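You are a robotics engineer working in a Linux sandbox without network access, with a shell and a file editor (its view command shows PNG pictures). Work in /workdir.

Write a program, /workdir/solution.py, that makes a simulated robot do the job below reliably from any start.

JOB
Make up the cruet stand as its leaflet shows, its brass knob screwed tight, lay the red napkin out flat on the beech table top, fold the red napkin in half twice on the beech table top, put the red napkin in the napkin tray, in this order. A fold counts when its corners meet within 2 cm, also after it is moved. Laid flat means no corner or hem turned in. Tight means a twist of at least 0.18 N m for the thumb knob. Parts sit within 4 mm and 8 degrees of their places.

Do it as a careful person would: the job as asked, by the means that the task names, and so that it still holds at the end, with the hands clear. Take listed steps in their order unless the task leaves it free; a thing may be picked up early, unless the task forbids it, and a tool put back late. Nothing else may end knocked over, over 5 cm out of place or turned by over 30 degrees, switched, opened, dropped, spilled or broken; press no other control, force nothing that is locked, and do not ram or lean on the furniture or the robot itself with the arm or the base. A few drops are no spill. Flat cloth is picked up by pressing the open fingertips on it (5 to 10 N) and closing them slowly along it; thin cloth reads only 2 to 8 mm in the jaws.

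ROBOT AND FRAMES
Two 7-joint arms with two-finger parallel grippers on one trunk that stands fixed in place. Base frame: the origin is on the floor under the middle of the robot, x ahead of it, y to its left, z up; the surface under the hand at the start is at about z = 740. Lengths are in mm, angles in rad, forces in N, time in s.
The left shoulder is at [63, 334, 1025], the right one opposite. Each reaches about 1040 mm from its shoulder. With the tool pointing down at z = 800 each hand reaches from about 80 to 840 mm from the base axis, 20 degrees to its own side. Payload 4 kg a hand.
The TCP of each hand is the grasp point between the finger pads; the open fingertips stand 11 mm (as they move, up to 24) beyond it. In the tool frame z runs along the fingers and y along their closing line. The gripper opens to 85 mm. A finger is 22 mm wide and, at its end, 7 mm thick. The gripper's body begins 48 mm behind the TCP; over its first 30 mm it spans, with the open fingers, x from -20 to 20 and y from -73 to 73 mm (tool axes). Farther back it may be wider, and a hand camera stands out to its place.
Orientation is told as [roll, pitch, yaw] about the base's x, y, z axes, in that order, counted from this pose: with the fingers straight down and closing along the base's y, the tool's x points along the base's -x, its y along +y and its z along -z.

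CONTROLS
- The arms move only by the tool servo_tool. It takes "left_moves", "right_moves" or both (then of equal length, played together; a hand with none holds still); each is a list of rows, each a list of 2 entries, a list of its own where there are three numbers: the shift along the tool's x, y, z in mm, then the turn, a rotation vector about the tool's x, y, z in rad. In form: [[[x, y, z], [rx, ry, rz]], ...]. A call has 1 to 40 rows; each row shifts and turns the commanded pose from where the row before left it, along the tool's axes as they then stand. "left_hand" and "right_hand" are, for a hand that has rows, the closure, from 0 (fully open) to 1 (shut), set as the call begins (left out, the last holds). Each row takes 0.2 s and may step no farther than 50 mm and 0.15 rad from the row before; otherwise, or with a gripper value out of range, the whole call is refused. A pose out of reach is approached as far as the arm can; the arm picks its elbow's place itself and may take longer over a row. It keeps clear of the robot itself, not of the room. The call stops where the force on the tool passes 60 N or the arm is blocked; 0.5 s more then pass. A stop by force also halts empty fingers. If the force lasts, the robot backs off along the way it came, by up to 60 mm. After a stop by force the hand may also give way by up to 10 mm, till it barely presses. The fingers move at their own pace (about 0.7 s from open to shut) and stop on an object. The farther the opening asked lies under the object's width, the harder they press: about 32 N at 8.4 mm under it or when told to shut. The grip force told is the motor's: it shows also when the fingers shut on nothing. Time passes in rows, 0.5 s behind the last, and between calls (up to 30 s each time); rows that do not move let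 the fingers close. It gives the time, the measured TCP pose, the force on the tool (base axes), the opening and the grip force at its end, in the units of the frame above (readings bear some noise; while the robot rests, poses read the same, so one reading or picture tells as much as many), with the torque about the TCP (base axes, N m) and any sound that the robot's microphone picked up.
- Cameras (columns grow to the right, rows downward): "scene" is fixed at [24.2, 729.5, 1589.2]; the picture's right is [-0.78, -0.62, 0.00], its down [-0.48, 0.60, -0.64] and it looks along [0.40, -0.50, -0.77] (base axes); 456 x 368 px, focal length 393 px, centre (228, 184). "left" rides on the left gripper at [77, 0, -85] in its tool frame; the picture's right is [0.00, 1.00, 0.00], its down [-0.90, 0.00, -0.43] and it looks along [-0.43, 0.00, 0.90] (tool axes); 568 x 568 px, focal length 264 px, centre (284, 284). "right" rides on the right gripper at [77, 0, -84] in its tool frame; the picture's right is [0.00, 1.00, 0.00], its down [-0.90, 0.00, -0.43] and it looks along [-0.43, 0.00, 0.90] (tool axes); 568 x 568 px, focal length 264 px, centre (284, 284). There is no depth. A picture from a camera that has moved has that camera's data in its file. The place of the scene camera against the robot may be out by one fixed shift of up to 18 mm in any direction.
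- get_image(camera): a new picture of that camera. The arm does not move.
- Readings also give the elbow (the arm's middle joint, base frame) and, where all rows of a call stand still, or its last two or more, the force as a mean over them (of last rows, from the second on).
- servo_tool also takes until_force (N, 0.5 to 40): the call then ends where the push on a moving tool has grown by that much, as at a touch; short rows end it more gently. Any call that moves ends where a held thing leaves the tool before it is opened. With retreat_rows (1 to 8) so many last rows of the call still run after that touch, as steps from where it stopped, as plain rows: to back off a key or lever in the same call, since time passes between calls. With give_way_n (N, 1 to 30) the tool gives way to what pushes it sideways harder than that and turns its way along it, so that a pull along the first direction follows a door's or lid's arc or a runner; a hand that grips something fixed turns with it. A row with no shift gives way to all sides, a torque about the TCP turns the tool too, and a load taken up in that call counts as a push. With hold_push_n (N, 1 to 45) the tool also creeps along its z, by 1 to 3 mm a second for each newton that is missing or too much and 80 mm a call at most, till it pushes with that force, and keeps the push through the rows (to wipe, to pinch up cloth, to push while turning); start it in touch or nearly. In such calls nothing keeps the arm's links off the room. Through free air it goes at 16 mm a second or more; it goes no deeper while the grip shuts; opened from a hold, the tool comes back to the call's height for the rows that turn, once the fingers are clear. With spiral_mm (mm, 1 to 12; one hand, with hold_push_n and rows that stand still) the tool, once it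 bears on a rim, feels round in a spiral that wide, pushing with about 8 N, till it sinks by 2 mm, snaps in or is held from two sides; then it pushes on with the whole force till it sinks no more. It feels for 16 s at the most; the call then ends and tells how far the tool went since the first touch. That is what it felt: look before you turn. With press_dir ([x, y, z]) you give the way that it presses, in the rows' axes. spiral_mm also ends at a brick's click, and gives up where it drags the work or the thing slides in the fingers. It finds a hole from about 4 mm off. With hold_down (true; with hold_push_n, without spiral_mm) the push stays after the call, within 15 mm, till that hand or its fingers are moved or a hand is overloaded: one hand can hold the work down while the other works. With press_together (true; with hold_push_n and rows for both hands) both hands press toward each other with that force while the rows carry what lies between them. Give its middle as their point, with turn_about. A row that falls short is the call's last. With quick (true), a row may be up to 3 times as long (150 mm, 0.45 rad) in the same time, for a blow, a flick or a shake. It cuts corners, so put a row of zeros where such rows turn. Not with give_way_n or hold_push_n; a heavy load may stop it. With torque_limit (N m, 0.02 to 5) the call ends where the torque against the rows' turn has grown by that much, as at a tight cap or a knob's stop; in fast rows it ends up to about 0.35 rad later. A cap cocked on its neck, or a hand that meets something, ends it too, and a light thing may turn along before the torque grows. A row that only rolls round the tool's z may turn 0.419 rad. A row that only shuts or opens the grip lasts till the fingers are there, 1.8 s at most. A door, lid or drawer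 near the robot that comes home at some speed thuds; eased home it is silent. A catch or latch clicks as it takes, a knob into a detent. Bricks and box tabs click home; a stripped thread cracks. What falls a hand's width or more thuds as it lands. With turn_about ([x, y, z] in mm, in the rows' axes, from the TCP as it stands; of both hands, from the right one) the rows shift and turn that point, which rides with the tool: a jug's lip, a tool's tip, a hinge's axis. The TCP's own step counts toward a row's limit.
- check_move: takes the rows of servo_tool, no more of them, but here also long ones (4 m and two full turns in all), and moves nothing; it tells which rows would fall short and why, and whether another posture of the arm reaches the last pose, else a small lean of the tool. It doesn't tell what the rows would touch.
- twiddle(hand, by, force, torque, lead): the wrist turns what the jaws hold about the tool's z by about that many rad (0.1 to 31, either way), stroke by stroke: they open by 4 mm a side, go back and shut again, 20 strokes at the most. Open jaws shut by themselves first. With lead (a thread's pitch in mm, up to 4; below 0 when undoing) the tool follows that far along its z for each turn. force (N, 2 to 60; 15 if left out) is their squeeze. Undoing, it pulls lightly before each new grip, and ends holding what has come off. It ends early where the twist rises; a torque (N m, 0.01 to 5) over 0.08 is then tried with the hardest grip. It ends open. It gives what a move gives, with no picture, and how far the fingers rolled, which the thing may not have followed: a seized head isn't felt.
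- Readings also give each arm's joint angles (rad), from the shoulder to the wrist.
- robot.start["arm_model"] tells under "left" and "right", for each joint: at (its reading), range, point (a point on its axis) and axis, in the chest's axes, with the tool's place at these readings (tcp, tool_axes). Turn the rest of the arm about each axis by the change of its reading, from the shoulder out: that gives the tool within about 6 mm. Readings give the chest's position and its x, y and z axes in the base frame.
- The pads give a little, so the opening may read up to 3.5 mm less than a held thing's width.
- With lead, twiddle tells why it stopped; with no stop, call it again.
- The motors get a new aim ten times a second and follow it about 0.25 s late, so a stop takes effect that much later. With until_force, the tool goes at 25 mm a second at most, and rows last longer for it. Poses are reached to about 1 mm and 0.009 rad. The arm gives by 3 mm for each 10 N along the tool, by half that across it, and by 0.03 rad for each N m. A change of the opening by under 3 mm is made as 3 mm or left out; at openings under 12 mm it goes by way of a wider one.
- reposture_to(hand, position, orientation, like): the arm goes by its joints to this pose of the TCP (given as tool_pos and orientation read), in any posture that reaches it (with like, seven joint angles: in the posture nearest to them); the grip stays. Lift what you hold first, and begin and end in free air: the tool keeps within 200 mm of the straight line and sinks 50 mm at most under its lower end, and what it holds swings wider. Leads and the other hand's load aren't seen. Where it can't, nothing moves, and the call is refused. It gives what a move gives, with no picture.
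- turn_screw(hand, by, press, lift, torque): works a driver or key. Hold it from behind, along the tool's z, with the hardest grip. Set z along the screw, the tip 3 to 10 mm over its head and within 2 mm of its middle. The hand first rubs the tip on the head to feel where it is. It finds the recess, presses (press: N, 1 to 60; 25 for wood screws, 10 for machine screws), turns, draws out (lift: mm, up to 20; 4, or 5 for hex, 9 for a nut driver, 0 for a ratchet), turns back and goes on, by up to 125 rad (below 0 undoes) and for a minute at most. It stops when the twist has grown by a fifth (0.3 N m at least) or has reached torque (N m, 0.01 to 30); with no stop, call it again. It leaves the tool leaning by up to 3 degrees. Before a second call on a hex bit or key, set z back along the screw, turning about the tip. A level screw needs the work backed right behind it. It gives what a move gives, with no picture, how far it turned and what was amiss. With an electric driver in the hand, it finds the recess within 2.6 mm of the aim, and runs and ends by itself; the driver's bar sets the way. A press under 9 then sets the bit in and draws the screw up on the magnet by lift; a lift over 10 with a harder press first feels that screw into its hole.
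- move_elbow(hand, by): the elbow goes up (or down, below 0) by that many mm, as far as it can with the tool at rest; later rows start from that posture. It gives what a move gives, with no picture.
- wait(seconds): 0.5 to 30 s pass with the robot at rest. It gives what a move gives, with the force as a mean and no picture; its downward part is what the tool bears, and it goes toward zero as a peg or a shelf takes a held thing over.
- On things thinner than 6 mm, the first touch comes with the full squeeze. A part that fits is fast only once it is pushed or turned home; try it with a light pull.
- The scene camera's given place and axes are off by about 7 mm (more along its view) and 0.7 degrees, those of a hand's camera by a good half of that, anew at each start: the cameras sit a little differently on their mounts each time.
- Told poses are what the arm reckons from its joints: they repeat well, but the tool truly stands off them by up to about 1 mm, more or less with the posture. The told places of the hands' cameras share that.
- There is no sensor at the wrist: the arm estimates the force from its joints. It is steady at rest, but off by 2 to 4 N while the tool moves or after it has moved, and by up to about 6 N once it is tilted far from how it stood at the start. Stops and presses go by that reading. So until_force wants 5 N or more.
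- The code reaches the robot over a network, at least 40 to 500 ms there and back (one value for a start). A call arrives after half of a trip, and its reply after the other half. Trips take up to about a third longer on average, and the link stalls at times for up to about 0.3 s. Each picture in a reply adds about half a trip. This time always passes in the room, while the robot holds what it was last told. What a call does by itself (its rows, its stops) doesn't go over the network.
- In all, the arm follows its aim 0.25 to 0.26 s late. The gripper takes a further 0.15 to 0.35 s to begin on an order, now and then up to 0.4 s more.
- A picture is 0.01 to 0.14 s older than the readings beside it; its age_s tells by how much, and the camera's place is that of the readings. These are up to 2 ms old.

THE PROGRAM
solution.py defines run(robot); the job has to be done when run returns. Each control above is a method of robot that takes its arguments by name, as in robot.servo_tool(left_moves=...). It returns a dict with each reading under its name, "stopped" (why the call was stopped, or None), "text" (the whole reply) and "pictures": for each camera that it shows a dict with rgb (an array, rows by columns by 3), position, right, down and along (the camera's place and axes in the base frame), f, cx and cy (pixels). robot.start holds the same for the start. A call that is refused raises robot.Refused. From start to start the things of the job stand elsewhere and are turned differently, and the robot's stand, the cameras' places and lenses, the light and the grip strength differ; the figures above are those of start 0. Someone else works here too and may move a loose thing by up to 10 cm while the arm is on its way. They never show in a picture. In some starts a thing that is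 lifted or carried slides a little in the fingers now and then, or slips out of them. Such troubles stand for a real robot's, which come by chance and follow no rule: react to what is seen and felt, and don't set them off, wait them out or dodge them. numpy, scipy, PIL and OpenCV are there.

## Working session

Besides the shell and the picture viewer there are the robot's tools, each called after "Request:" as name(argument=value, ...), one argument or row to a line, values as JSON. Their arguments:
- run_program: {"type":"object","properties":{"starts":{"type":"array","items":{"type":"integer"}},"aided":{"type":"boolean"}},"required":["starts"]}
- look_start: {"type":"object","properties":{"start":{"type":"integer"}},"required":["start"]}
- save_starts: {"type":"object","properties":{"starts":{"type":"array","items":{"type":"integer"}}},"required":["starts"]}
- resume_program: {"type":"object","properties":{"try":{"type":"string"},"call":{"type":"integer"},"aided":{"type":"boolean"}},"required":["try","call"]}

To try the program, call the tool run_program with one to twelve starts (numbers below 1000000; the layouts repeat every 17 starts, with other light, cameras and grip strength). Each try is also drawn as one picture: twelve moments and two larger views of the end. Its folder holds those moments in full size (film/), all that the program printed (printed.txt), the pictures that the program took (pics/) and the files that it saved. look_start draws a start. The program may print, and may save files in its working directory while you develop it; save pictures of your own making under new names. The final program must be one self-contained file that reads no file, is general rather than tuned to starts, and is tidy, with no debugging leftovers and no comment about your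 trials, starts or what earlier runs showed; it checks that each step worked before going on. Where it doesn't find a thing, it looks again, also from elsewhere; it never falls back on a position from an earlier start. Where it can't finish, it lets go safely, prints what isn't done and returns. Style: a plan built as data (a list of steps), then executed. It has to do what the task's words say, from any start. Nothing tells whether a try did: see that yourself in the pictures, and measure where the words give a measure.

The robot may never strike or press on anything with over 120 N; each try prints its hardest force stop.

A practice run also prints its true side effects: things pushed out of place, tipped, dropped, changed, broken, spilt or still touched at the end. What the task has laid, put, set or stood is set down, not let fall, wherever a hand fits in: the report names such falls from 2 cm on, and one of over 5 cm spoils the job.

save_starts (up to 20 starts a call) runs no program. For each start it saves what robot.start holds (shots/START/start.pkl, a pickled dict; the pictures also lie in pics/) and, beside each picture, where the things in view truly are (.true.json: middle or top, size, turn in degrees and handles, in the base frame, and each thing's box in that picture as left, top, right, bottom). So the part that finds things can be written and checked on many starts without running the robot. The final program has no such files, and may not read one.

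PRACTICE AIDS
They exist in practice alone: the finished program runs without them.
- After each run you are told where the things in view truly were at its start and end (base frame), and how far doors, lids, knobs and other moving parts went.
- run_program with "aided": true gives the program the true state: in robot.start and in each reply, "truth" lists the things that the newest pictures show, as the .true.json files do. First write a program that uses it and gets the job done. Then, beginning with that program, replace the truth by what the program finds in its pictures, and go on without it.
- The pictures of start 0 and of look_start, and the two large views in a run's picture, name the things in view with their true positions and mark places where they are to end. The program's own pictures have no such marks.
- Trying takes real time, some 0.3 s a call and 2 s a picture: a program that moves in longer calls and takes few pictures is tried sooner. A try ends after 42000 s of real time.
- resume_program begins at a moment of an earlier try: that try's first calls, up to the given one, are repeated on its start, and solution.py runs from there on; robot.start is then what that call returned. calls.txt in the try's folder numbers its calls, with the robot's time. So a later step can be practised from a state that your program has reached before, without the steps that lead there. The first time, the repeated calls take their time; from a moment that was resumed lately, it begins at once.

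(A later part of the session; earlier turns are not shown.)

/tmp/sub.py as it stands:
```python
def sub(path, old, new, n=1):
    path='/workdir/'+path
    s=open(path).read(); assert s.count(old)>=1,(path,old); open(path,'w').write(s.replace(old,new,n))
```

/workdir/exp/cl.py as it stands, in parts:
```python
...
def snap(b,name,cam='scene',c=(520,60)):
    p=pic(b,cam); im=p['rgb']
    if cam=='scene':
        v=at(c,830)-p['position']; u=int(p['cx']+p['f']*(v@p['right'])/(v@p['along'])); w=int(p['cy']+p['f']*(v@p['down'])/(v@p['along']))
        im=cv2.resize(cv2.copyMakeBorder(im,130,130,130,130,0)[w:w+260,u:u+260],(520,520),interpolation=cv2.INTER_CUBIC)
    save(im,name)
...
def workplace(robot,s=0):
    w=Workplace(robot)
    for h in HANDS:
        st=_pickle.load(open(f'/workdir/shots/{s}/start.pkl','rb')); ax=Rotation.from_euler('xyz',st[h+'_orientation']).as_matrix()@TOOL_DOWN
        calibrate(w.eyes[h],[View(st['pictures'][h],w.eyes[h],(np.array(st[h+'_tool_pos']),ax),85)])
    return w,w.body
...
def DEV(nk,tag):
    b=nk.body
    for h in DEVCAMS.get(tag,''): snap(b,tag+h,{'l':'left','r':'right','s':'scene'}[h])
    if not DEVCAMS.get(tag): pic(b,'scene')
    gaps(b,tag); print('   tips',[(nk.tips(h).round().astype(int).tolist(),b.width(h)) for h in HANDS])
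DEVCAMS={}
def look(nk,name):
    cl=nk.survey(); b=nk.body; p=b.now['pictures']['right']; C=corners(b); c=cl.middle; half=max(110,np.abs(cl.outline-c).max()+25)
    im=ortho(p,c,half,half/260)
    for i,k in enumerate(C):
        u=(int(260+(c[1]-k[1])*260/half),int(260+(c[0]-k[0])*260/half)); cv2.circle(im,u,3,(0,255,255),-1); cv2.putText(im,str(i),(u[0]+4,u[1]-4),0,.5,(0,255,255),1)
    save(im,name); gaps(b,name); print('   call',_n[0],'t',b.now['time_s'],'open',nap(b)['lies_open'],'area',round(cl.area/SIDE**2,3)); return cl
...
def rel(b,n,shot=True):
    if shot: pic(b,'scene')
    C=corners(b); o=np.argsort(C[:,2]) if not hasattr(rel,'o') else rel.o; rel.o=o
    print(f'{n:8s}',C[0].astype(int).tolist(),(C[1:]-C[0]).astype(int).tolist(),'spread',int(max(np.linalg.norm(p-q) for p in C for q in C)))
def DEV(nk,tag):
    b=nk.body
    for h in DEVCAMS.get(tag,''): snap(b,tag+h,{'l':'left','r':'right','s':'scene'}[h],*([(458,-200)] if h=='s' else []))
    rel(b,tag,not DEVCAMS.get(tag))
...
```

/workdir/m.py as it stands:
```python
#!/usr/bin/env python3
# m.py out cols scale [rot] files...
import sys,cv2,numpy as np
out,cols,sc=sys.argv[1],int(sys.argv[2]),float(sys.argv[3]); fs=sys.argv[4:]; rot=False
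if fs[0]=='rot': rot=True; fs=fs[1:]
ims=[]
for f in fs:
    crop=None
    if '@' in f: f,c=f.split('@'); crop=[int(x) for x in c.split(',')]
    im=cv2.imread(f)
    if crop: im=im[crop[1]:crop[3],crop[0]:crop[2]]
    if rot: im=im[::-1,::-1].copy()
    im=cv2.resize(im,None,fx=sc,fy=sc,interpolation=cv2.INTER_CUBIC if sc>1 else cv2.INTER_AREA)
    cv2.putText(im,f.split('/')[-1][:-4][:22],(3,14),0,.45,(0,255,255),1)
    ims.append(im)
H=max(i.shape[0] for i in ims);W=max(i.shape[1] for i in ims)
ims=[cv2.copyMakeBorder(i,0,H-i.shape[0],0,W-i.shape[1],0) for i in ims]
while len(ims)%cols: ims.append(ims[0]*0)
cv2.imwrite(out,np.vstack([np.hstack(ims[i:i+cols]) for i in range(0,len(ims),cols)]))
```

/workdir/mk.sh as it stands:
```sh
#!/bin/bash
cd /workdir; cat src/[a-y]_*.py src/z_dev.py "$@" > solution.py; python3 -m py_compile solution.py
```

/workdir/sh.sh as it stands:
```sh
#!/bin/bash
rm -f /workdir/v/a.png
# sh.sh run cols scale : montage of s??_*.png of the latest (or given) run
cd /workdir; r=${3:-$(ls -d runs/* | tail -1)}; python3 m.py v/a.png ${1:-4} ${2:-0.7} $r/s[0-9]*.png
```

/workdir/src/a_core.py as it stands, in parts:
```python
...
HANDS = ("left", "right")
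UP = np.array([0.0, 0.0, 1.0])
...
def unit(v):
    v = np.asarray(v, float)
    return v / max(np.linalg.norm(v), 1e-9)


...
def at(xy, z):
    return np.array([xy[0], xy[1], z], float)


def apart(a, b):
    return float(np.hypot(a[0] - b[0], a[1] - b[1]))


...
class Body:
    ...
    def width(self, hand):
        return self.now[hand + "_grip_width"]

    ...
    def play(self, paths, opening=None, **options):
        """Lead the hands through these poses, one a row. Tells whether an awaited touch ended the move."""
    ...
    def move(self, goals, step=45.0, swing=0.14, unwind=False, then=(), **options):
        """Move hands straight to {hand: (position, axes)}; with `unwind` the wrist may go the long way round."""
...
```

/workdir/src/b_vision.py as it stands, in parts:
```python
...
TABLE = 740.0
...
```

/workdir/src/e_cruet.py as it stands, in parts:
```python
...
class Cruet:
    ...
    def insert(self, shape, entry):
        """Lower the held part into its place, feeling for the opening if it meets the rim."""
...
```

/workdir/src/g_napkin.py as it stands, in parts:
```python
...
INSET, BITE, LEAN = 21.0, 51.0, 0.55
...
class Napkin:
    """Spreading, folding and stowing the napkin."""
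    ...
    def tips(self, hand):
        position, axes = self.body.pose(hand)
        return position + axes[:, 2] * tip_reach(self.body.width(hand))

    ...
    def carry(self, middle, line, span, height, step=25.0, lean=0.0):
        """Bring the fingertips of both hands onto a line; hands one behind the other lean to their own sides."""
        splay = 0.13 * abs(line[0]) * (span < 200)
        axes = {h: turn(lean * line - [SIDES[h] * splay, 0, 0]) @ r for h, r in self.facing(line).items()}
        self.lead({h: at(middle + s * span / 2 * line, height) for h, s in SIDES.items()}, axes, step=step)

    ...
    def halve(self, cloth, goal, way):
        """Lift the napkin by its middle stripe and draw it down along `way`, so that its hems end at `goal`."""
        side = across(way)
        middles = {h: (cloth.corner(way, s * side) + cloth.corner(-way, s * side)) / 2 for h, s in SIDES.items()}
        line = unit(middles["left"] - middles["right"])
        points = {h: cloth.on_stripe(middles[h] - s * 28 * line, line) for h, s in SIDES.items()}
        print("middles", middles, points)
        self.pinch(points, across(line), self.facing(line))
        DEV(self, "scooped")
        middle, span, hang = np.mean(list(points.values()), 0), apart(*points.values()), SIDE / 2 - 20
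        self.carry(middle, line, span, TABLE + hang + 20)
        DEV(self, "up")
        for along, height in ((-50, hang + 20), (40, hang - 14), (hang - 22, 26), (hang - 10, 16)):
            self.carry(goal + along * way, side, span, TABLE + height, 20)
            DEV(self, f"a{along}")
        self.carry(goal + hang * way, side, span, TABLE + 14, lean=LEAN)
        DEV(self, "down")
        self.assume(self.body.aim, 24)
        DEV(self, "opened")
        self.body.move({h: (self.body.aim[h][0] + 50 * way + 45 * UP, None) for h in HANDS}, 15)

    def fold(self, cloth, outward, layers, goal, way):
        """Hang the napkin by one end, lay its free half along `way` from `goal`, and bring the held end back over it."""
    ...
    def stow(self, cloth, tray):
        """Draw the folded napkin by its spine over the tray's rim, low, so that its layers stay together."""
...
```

```bash
cd /workdir; tail -25 runs/074_start0/calls.txt
```

```text
181 434.3 s servo_tool
182 435.6 s servo_tool
183 436.6 s servo_tool
184 438.8 s servo_tool
185 440.9 s servo_tool
186 441.2 s get_image
187 441.6 s get_image
188 444.8 s servo_tool
189 445.1 s get_image
190 447.6 s servo_tool
191 447.9 s get_image
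192 450.6 s servo_tool
193 450.8 s get_image
194 453.1 s servo_tool
195 453.4 s get_image
196 454.5 s servo_tool
197 454.8 s get_image
198 456.6 s servo_tool
199 456.9 s get_image
200 457.4 s get_image
201 459.1 s servo_tool
202 459.4 s get_image
203 461.5 s servo_tool
204 463.6 s servo_tool
205 465.3 s servo_tool
```

```bash
cd /workdir && python3 - <<'E'
import sys; sys.path.insert(0,'/tmp')
from sub import sub
sub('src/g_napkin.py','''        self.body.move({h: (self.body.aim[h][0] + 50 * way + 45 * UP, None) for h in HANDS}, 15)
''','''        self.carry(goal + (hang + 30) * way, side, span, TABLE + 50, 12, LEAN)
        self.carry(goal + (hang + 20) * way, side, span, TABLE + 110)
''')
E
cat > exp/g15.py <<'E'
DEVCAMS.update(scooped='lr',down='lr')
def run(robot):
    w,b=workplace(robot); nk=Napkin(w); X,Y=np.eye(3)[:2]
    mid=(nk.tips('left')+nk.tips('right'))/2; span=apart(nk.tips('left'),nk.tips('right'))
    nk.carry(mid+30*X,Y,span,TABLE+50,12,LEAN); nk.carry(mid+20*X,Y,span,TABLE+110)
    nk.spot=np.array([460.,80,741]); cl=look(nk,'fold1')
    nk.fold(cl,Y,2,np.array([460.,170,741]),-Y)
    nk.spot=np.array([460.,90,741]); cl=look(nk,'fold2'); rel(b,'end',False)
    nk.stow(cl,np.array([458.,-220,745]))
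    nk.spot=np.array([458.,-220,745]); cl=look(nk,'tray'); rel(b,'end',False)
E
./mk.sh exp/cl.py exp/g15.py
```

```text
(no output)
```

Request:
resume_program(
  try="074_start0",
  call=202,
  aided=true,
)

```text
start 0: the program ran to its end; ended at 586 s after 84 calls; force stops 0; side effects: none; picture: runs/075_start0/film.png
truly, at the start (base frame, mm): cruet stand middle [625.0, 358.0, 803.0], turned -108.0 degrees; handle post middle [487.0, 543.0, 796.0], turned -90.0 degrees; salt shaker middle [344.0, 370.0, 778.0], turned -42.0 degrees; pepper shaker middle [376.0, 288.0, 778.0], turned 62.0 degrees; sesame oil cruet middle [481.0, 378.0, 784.0], turned -110.0 degrees; rice vinegar cruet middle [376.0, 443.0, 784.0], turned -11.0 degrees; thumb knob middle [441.0, 585.0, 751.0], turned -153.0 degrees; red napkin middle [765.0, -213.0, 770.0], its own corners [[749.0, -84.0, 759.0], [663.0, -251.0, 756.0], [801.0, -341.0, 757.0], [862.0, -172.0, 757.0]], 32% lying open; beech table top top [648.0, 100.0, 740.0], turned -90.0 degrees; napkin tray top [458.0, -220.0, 745.0], turned -90.0 degrees; napkin tray middle [458.0, -220.0, 754.0], turned -90.0 degrees; peg board middle [457.0, 543.0, 755.0], turned -90.0 degrees; leaflet middle [848.0, 332.0, 873.0], turned -89.0 degrees
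truly, at the end (base frame, mm): cruet stand middle [625.0, 358.0, 803.0], turned -108.0 degrees; handle post middle [487.0, 543.0, 796.0], turned -90.0 degrees; salt shaker middle [344.0, 370.0, 778.0], turned -42.0 degrees; pepper shaker middle [335.0, 536.0, 778.0], turned 61.0 degrees; sesame oil cruet middle [481.0, 378.0, 784.0], turned -110.0 degrees; rice vinegar cruet middle [376.0, 443.0, 784.0], turned -11.0 degrees; thumb knob middle [441.0, 585.0, 751.0], turned -153.0 degrees; red napkin middle [463.0, -211.0, 749.0], its own corners [[382.0, -153.0, 753.0], [387.0, -145.0, 755.0], [358.0, -151.0, 746.0], [429.0, -110.0, 746.0]], 30% lying open; beech table top top [648.0, 100.0, 740.0], turned -90.0 degrees; napkin tray top [458.0, -220.0, 745.0], turned -90.0 degrees; napkin tray middle [458.0, -220.0, 754.0], turned -90.0 degrees; peg board middle [457.0, 543.0, 755.0], turned -90.0 degrees; splash collar middle [423.0, -515.0, 753.0], turned -90.0 degrees; linen basket middle [764.0, -214.0, 758.0], turned -111.0 degrees
fold1    [[379, 235, 745], [382, 231, 751], [377, -84, 741], [385, -83, 741]] gaps [7, 8, 318, 315, 319, 314]
   call 8 t 478.2 open 0.5 area 0.468
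scooped  [[380, 183, 744], [377, 191, 749], [374, -80, 741], [382, -79, 741]]
   tips [([510, 176, 742], 6.9), ([398, 185, 742], 9.9)]
up       [[372, 53, 1025], [370, 59, 1031], [388, 65, 749], [432, 60, 741]]
a105     [[385, 62, 813], [384, 69, 821], [386, 145, 742], [463, 192, 743]]
ends [[577.0, 168.0], [389.0, 146.0]]
down     [[415, 105, 758], [412, 110, 762], [386, 145, 742], [462, 192, 743]]
   tips [([543, 121, 753], 6.9), ([433, 108, 753], 9.6)]
(left the tool)
fold2    [[413, 171, 746], [417, 188, 745], [383, 154, 743], [456, 203, 741]] gaps [17, 87, 53, 48, 34, 41]
   call 54 t 550.1 open 0.31 area 0.284
end      [413, 171, 746] [[4, 17, -1], [-30, -17, -3], [43, 32, -5]] spread 87
(left the tool)
scooped  [[409, 202, 747], [411, 210, 748], [381, 194, 742], [457, 243, 741]]
   tips [([399, 420, 1065], 71.6), ([481, 92, 742], 10.6)]
drag     [[407, 166, 748], [412, 175, 748], [380, 164, 742], [454, 211, 741]]
drag     [[388, 21, 747], [393, 31, 747], [362, 19, 742], [436, 65, 742]]
drag     [[387, -74, 751], [390, -66, 748], [360, -75, 745], [431, -38, 741]]
drag     [[383, -156, 753], [387, -148, 755], [358, -152, 747], [429, -110, 746]]
drag     [[382, -154, 753], [386, -146, 755], [358, -152, 747], [429, -110, 746]]
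tray     [[382, -153, 753], [387, -145, 755], [358, -151, 746], [429, -110, 746]] gaps [9, 81, 64, 30, 25, 55]
   call 84 t 585.7 open 0.3 area 0.295
end      [382, -153, 753] [[5, 8, 2], [-24, 2, -7], [47, 43, -7]] spread 81
```

```bash
cd /workdir && ./sh.sh 4 0.7; ls runs/075_start0/film | head -20
```

```text
00_408s.png
01_432s.png
02_457s.png
03_486s.png
04_507s.png
05_517s.png
06_548s.png
07_570s.png
08_573s.png
09_578s.png
10_579s.png
11_586s.png
```

View /workdir/v/a.png

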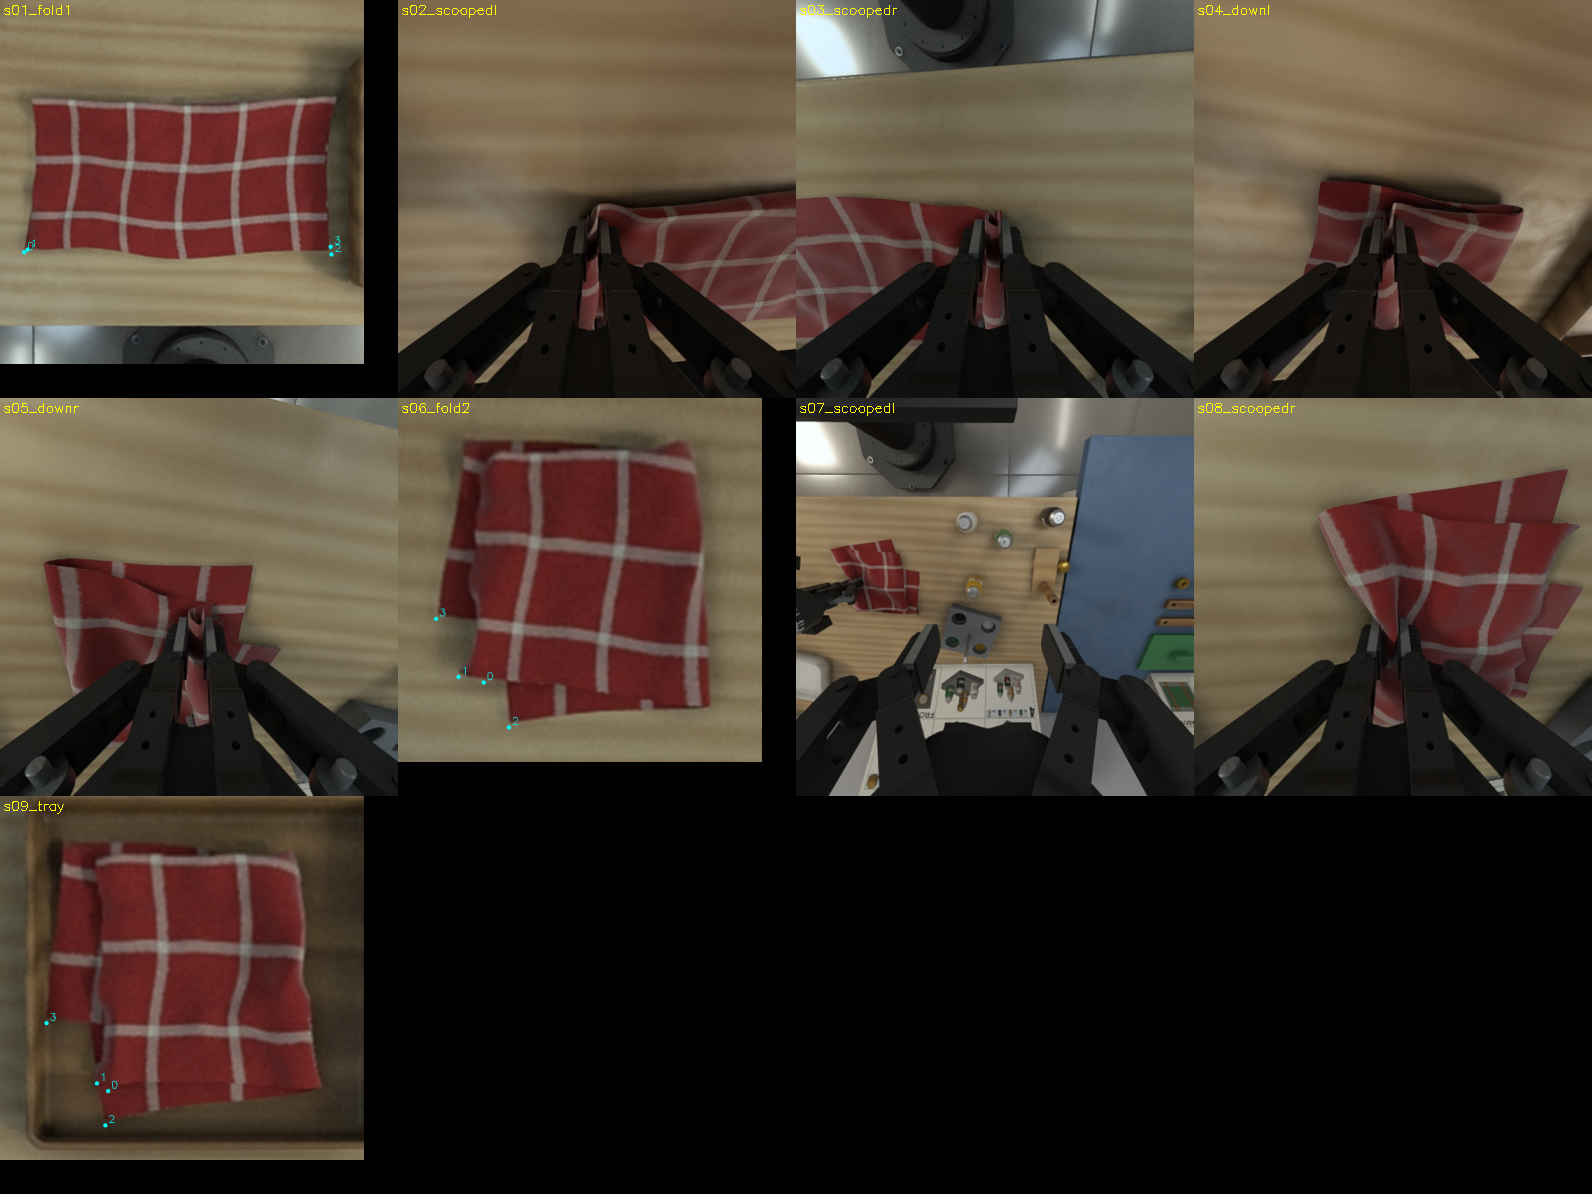

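```bash
cd /workdir; grep -n "pic" runs/075_start0/log.txt | head -12 | cut -c1-110; sed -n 222,236p runs/075_start0/calls.txt; sed -n 20,32p runs/075_start0/log.txt | cut -c1-260
```

```text
8:#8   pic right [[379.0, 235.0, 745.0], [382.0, 231.0, 751.0], [377.0, -84.0, 741.0], [385.0, -83.0, 741.0]] 
20:#20   pic left [[380.0, 183.0, 744.0], [377.0, 191.0, 749.0], [374.0, -80.0, 741.0], [382.0, -79.0, 741.0]]
21:#21   pic right [[380.0, 183.0, 744.0], [377.0, 191.0, 749.0], [374.0, -80.0, 741.0], [382.0, -79.0, 741.0]
24:#24   pic scene [[372.0, 53.0, 1025.0], [370.0, 59.0, 1031.0], [388.0, 65.0, 749.0], [432.0, 60.0, 741.0]] 
30:#30   pic scene [[385.0, 62.0, 813.0], [384.0, 69.0, 821.0], [386.0, 145.0, 742.0], [463.0, 192.0, 743.0]] 
31:#31   pic left [[385.0, 62.0, 813.0], [384.0, 69.0, 821.0], [386.0, 145.0, 742.0], [463.0, 192.0, 743.0]] 0
32:#32   pic right [[385.0, 62.0, 813.0], [384.0, 69.0, 821.0], [386.0, 145.0, 742.0], [463.0, 192.0, 743.0]] 
35:#35   pic left [[414.0, 105.0, 758.0], [412.0, 110.0, 762.0], [386.0, 145.0, 742.0], [462.0, 192.0, 743.0]]
36:#36   pic right [[415.0, 105.0, 758.0], [412.0, 110.0, 762.0], [386.0, 145.0, 742.0], [462.0, 192.0, 743.0]
54:#54   pic right [[413.0, 171.0, 746.0], [417.0, 188.0, 745.0], [383.0, 154.0, 743.0], [456.0, 203.0, 741.0]
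67:#67   pic left [[409.0, 202.0, 747.0], [411.0, 210.0, 748.0], [381.0, 194.0, 742.0], [457.0, 243.0, 741.0]]
68:#68   pic right [[409.0, 202.0, 747.0], [411.0, 210.0, 748.0], [381.0, 194.0, 742.0], [457.0, 243.0, 741.0]
222 502.0 s get_image
223 502.4 s get_image
224 503.7 s servo_tool
225 506.6 s servo_tool
226 506.9 s get_image
227 509.2 s servo_tool
228 510.8 s servo_tool
229 513.7 s servo_tool
230 515.1 s servo_tool
231 516.6 s servo_tool
232 516.9 s get_image
233 517.3 s get_image
234 517.8 s get_image
235 519.4 s servo_tool
236 520.9 s servo_tool
#20   pic left [[380.0, 183.0, 744.0], [377.0, 191.0, 749.0], [374.0, -80.0, 741.0], [382.0, -79.0, 741.0]] 0.45
#21   pic right [[380.0, 183.0, 744.0], [377.0, 191.0, 749.0], [374.0, -80.0, 741.0], [382.0, -79.0, 741.0]] 0.45
#22 503.7 servo L2 [508.3, 167.2, 799.6] [0.13, 0.0, 3.1] q[1.8, 0.3, 0.7, -0.5] F[0, 1, 0] w6.9 g6.0 R2 [397.2, 162.7, 798.5] [0.13, 0.01, -0.04] q[1.4, 0.9, 1.0, 1.6] F[0, 0, -2] w9.6 g28.1  [7s] 
#23 506.6 servo L10 [504.6, 50.5, 1045.7] [0.13, 0.0, 3.1] q[1.2, 0.2, 1.4, -0.7] F[0, 1, 0] w6.9 g6.2 R10 [390.9, 52.1, 1047.1] [0.12, 0.0, -0.04] q[1.3, 0.6, 1.4, 1.8] F[-1, 0, 1] w9.6 g28.4  [13s] 
#24   pic scene [[372.0, 53.0, 1025.0], [370.0, 59.0, 1031.0], [388.0, 65.0, 749.0], [432.0, 60.0, 741.0]] 0.07
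#25 509.2 servo L7 [517.0, 217.7, 1045.7] [0.13, -0.0, 3.14] q[1.4, 0.1, 1.4, -0.3] F[0, 1, 0] w6.9 g6.4 R7 [405.1, 212.5, 1045.3] [0.13, -0.0, -0.0] q[0.7, 0.7, 1.7, 1.9] F[1, 1, 1] w9.6 g28.0  [8s] 
#26 510.8 servo L4 [517.0, 121.6, 1016.4] [0.13, -0.0, 3.14] q[1.4, 0.2, 1.3, -0.6] F[0, 1, 0] w6.9 g5.6 R4 [403.7, 116.8, 1016.9] [0.13, -0.0, -0.0] q[1.2, 0.7, 1.4, 1.8] F[-1, -1, 3] w9.6 g27.8  [6s] 
#27 513.7 servo L10 [515.9, -43.1, 854.7] [0.13, -0.0, 3.14] q[1.3, 0.3, 1.0, -0.9] F[0, 2, 0] w6.9 g5.1 R10 [404.7, -47.9, 856.3] [0.13, -0.0, -0.0] q[1.9, 0.8, 0.9, 1.8] F[-2, 0, 0] w9.6 g27.2  [11s] 
#28 515.1 servo L3 [516.0, 12.7, 863.9] [0.13, -0.0, 3.14] q[1.4, 0.3, 0.9, -0.8] F[-1, 0, 0] w6.9 g6.1 R3 [404.7, 7.8, 864.2] [0.13, -0.0, -0.0] q[1.7, 0.8, 1.0, 1.7] F[1, 1, 0] w9.6 g27.6  [5s] 
#29 516.6 servo L3 [516.3, 68.0, 835.5] [0.13, -0.0, 3.14] q[1.6, 0.3, 0.8, -0.7] F[0, 0, 0] w6.9 g6.0 R3 [404.3, 62.4, 836.1] [0.13, -0.0, -0.0] q[1.6, 0.8, 1.0, 1.7] F[0, -2, 0] w9.6 g27.6  [6s] 
#30   pic scene [[385.0, 62.0, 813.0], [384.0, 69.0, 821.0], [386.0, 145.0, 742.0], [463.0, 192.0, 743.0]] 0.32
#31   pic left [[385.0, 62.0, 813.0], [384.0, 69.0, 821.0], [386.0, 145.0, 742.0], [463.0, 192.0, 743.0]] 0.33
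#32   pic right [[385.0, 62.0, 813.0], [384.0, 69.0, 821.0], [386.0, 145.0, 742.0], [463.0, 192.0, 743.0]] 0.33
```

```bash
cd /workdir && sed -n 12,19p runs/075_start0/log.txt | cut -c1-330
```

```text
#12 489.6 servo L3 [512.1, 203.6, 770.5] [0.03, -0.0, 3.09] q[1.8, 0.4, 0.7, -0.6] F[0, 1, 0] w56.4 g0.1 R3 [399.7, 209.8, 770.8] [-0.03, -0.0, -0.04] q[1.0, 0.9, 1.3, 1.7] F[0, -2, 0] w56.4 g0.1  [1s] 
#13 491.8 servo L7 [511.7, 203.0, 760.6] [0.02, 0.0, 3.09] q[1.8, 0.4, 0.6, -0.6] F[-3, 1, 6] w56.8 g1.4 R7 [400.1, 210.0, 760.3] [-0.03, -0.0, -0.04] q[1.0, 0.9, 1.3, 1.7] F[-2, -3, 8] w57.1 g2.2  [6s] 
#14 493.1 servo L3 [512.7, 200.0, 761.9] [0.02, 0.0, 3.09] q[1.8, 0.4, 0.6, -0.6] F[-2, 2, 9] w49.5 g2.8 R3 [399.9, 207.1, 762.0] [-0.03, -0.01, -0.05] q[1.0, 0.9, 1.3, 1.7] F[0, 0, 9] w48.8 g2.0  [4s] 
#15 495.1 servo L3 [512.5, 196.7, 763.6] [0.03, 0.0, 3.1] q[1.8, 0.4, 0.6, -0.6] F[1, 2, 6] w39.9 g1.2 R3 [398.9, 203.2, 763.1] [-0.03, 0.0, -0.05] q[1.0, 0.9, 1.3, 1.6] F[0, -1, 7] w41.2 g0.9  [7s] 
#16 496.5 servo L3 [511.3, 192.9, 764.2] [0.04, 0.0, 3.1] q[1.8, 0.4, 0.6, -0.6] F[1, 3, 9] w32.3 g1.6 R3 [398.5, 199.6, 764.1] [-0.03, 0.0, -0.05] q[1.0, 0.9, 1.3, 1.6] F[0, 0, 7] w32.0 g0.9  [5s] 
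#17 498.4 servo L3 [510.7, 187.8, 764.8] [0.05, 0.0, 3.09] q[1.8, 0.4, 0.6, -0.6] F[1, 1, 7] w26.1 g0.4 R3 [398.1, 196.7, 764.6] [-0.05, -0.0, -0.05] q[1.0, 0.9, 1.3, 1.6] F[-1, 1, 8] w25.1 g0.4  [8s] 
#18 499.8 servo L3 [510.5, 186.9, 765.0] [0.06, -0.0, 3.1] q[1.8, 0.4, 0.6, -0.6] F[0, 3, 7] w16.5 g1.1 R3 [397.2, 192.1, 765.3] [-0.06, -0.0, -0.04] q[1.0, 0.9, 1.3, 1.7] F[-1, 1, 8] w17.5 g1.1  [8s] 
#19 501.7 servo L3 [509.7, 177.1, 765.5] [0.06, 0.0, 3.1] q[1.8, 0.4, 0.6, -0.6] F[0, 1, 7] w6.9 g6.6 R3 [398.0, 186.3, 765.5] [-0.06, 0.0, -0.05] q[1.0, 0.9, 1.3, 1.6] F[0, 0, 7] w9.9 g29.2  [12s] 
```

```bash
cd /workdir && cat > exp/h1.py <<'E'
def run(robot):
    w,b=workplace(robot); nk=Napkin(w); X,Y=np.eye(3)[:2]
    start=[nk.tips(h) for h in HANDS]; mid,span,line=np.mean(start,0),apart(*start),unit(at(start[0]-start[1],0))
    b.play({h:[b.aim[h]] for h in HANDS},dict.fromkeys(HANDS,0)); print([(b.width(h),b.now[h+'_grip_force']) for h in HANDS])
    for y,z in ((180,40),(200,120),(230,190),(260,225),(260,230),(180,230),(120,230),(60,225),(0,190),(-45,92)):
        nk.carry(np.array([mid[0],y,0]),line,span,TABLE+z); 
        if z>=190: snap(b,f'y{y}z{z}','scene',(458,100))
        DEV(nk,f'{y},{z}')
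E
./mk.sh exp/cl.py exp/h1.py
```

```text
(no output)
```

Request:
resume_program(
  try="075_start0",
  call=221,
  aided=true,
)

```text
start 0: the program ran to its end; ended at 525 s after 28 calls; force stops 0; side effects: tt napkin is still touched; picture: runs/076_start0/film.png
truly, at the start (base frame, mm): cruet stand middle [625.0, 358.0, 803.0], turned -108.0 degrees; handle post middle [487.0, 543.0, 796.0], turned -90.0 degrees; salt shaker middle [344.0, 370.0, 778.0], turned -42.0 degrees; pepper shaker middle [376.0, 288.0, 778.0], turned 62.0 degrees; sesame oil cruet middle [481.0, 378.0, 784.0], turned -110.0 degrees; rice vinegar cruet middle [376.0, 443.0, 784.0], turned -11.0 degrees; thumb knob middle [441.0, 585.0, 751.0], turned -153.0 degrees; red napkin middle [765.0, -213.0, 770.0], its own corners [[749.0, -84.0, 759.0], [663.0, -251.0, 756.0], [801.0, -341.0, 757.0], [862.0, -172.0, 757.0]], 32% lying open; beech table top top [648.0, 100.0, 740.0], turned -90.0 degrees; napkin tray top [458.0, -220.0, 745.0], turned -90.0 degrees; napkin tray middle [458.0, -220.0, 754.0], turned -90.0 degrees; peg board middle [457.0, 543.0, 755.0], turned -90.0 degrees; leaflet middle [848.0, 332.0, 873.0], turned -89.0 degrees
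truly, at the end (base frame, mm): cruet stand middle [625.0, 358.0, 803.0], turned -108.0 degrees; handle post middle [487.0, 543.0, 796.0], turned -90.0 degrees; salt shaker middle [344.0, 370.0, 778.0], turned -42.0 degrees; pepper shaker middle [335.0, 536.0, 778.0], turned 61.0 degrees; sesame oil cruet middle [481.0, 378.0, 784.0], turned -110.0 degrees; rice vinegar cruet middle [376.0, 443.0, 784.0], turned -11.0 degrees; thumb knob middle [441.0, 585.0, 751.0], turned -153.0 degrees; red napkin middle [464.0, 21.0, 770.0], its own corners [[378.0, -43.0, 833.0], [378.0, -35.0, 840.0], [380.0, 142.0, 741.0], [416.0, 161.0, 741.0]], 34% lying open; beech table top top [648.0, 100.0, 740.0], turned -90.0 degrees; napkin tray top [458.0, -220.0, 745.0], turned -90.0 degrees; napkin tray middle [458.0, -220.0, 754.0], turned -90.0 degrees; linen basket middle [764.0, -214.0, 758.0], turned -111.0 degrees
[(6.9, 6.6), (9.9, 29.1)]
180,40   [[377, 186, 777], [378, 190, 783], [374, -80, 741], [382, -79, 741]]
200,120  [[379, 208, 864], [379, 211, 869], [371, -3, 741], [379, -3, 741]]
230,190  [[379, 238, 934], [379, 240, 939], [372, 108, 741], [380, 108, 741]]
260,225  [[379, 269, 969], [379, 271, 974], [377, 208, 741], [387, 208, 741]]
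260,230  [[380, 269, 974], [380, 271, 979], [377, 208, 741], [387, 208, 741]]
180,230  [[379, 188, 974], [379, 190, 979], [382, 209, 741], [390, 210, 741]]
120,230  [[379, 128, 974], [379, 129, 979], [381, 180, 741], [392, 212, 743]]
60,225   [[379, 66, 968], [379, 70, 973], [379, 140, 741], [401, 170, 741]]
0,190    [[378, 5, 933], [378, 10, 939], [377, 133, 741], [401, 159, 741]]
-45,92   [[378, -43, 833], [378, -35, 840], [380, 142, 741], [416, 161, 741]]
```

```bash
cd /workdir && ./sh.sh 4 0.75
```

```text
(no output)
```

View /workdir/v/a.png

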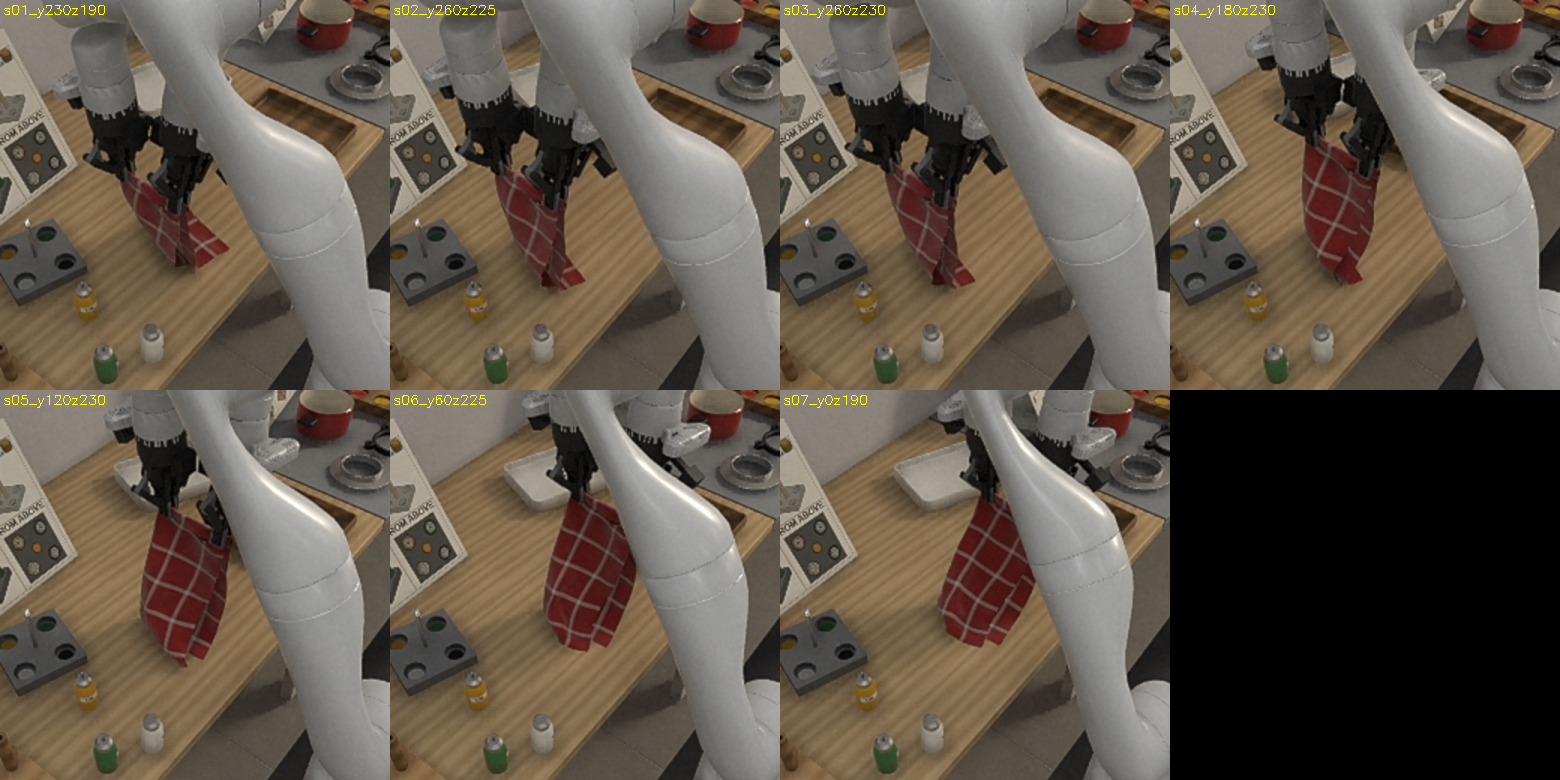

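```bash
cd /workdir; cat exp/flip.py; cat exp/g13.py; cat runs/073_start0/printed.txt | cut -c1-200; ls runs/073_start0/s*.png; ./sh.sh 5 0.6 runs/073_start0
```

```text
def flip_to_down(nk,cloth,way,layers,landing=42):
    self=nk
    side = across(way) * np.sign(across(way).sum())
    goals = {h: cloth.corner(way, s * side) for h, s in SIDES.items()}
    line0, inward = self.take_end(cloth, -way, layers)
    DEV(self,'scooped')
    start=[self.tips(h) for h in HANDS]; m0,span=np.mean(start,0),apart(*start); top=TABLE+2*layers
    def aim():
        line=unit(goals['left']-goals['right']); ahead=across(line)*np.sign(across(line)@way)
        return (goals['left']+goals['right'])/2-landing*ahead,line,ahead
    m1,line,ahead=aim(); apex=0.42*apart(m0,m1)
    for share,h in ((.08,24),(.5,apex+4),(.8,66)):
        self.carry(m0+share*(m1-m0),unit(line0+share*(line-line0)),span,top+h)
    for h,s in SIDES.items():
        seen=Cloth([self.place.look(h)],goals[h],130,top).corner(ahead,s*line); print('again',h,seen.round(1),(seen-goals[h]).round(1))
        if apart(seen,goals[h])<20: goals[h]=seen
    DEV(self,'above'); m1,line,ahead=aim()
    self.carry(m1-14*ahead,line,span,top+36); self.carry(m1,line,span,top+2*layers+6,10)
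    DEV(self,'down'); print('down at call',_n[0])
    return ahead,top+2*layers
def unroll(nk,ahead,level,path):
    held, axes = {h: at(nk.tips(h), level) for h in HANDS}, {h: nk.body.aim[h][1] for h in HANDS}
    for i,(inner,op,height,step) in enumerate(path):
        nk.assume(*stance(held,ahead,axes,inner,inner+op,height),step); DEV(nk,f'u{i}')
    nk.assume(*stance(held,ahead,axes,inner,inner+op,70))
DEVCAMS.update(u0='lr',u1='lr',u2='lr',u3='lr',u4='lr')
def run(robot):
    w,b=workplace(robot); nk=Napkin(w); X,Y=np.eye(3)[:2]
    nk.spot=np.array([480.,80,741]); cl=nk.survey()
    ahead,level=flip_to_down(nk,cl,across(heading(.25)),2)
    unroll(nk,ahead,level,((-2,44,2,4),(4,44,2,3),(13,44,10,3),(24,44,12,4),(48,44,8,8)))
    nk.spot=np.array([460.,140,741]); cl=look(nk,'fold2'); rel(b,'end',False)
scooped  [[343, 222, 746], [360, 220, 743], [431, -36, 769], [423, -37, 742]]
   tips [([553, -10, 741], 6.3), ([437, -34, 741], 2.6)]
again left [495.  264.8 744. ] [-4.4 -3.7  3. ]
again right [342.  222.8 744. ] [-1.5 -0.5  3. ]
above    [[343, 222, 746], [360, 221, 743], [386, 141, 835], [375, 141, 809]]
down     [343, 222, 745] [[18, 7, -1], [27, -37, 35], [17, -38, 9]] spread 57
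   tips [([487, 220, 755], 2.3), ([373, 189, 754], 2.6)]
down at call 26
u0       [342, 226, 746] [[17, 8, -3], [30, 4, 16], [22, -26, 17]] spread 39
u1       [342, 228, 746] [[17, 7, -3], [22, 6, 10], [20, -25, 14]] spread 36
u2       [342, 227, 746] [[16, 9, -3], [19, 10, 0], [19, -22, 14]] spread 35
u3       [342, 227, 746] [[16, 9, -3], [19, 10, 0], [16, -15, 15]] spread 30
u4       [341, 227, 746] [[17, 9, -3], [20, 10, -2], [12, -5, 7]] spread 22
fold2    [[341, 227, 746], [358, 236, 743], [361, 237, 745], [354, 220, 755]] gaps [19, 20, 17, 3, 22, 20]
   call 47 t 573.0 open 0.27 area 0.238
end      [341, 227, 746] [[17, 9, -3], [20, 10, -1], [13, -7, 9]] spread 22
runs/073_start0/s01_u0l.png
runs/073_start0/s02_u0r.png
runs/073_start0/s03_u1l.png
runs/073_start0/s04_u1r.png
runs/073_start0/s05_u2l.png
runs/073_start0/s06_u2r.png
runs/073_start0/s07_u3l.png
runs/073_start0/s08_u3r.png
runs/073_start0/s09_u4l.png
runs/073_start0/s10_u4r.png
runs/073_start0/s11_fold2.png
```

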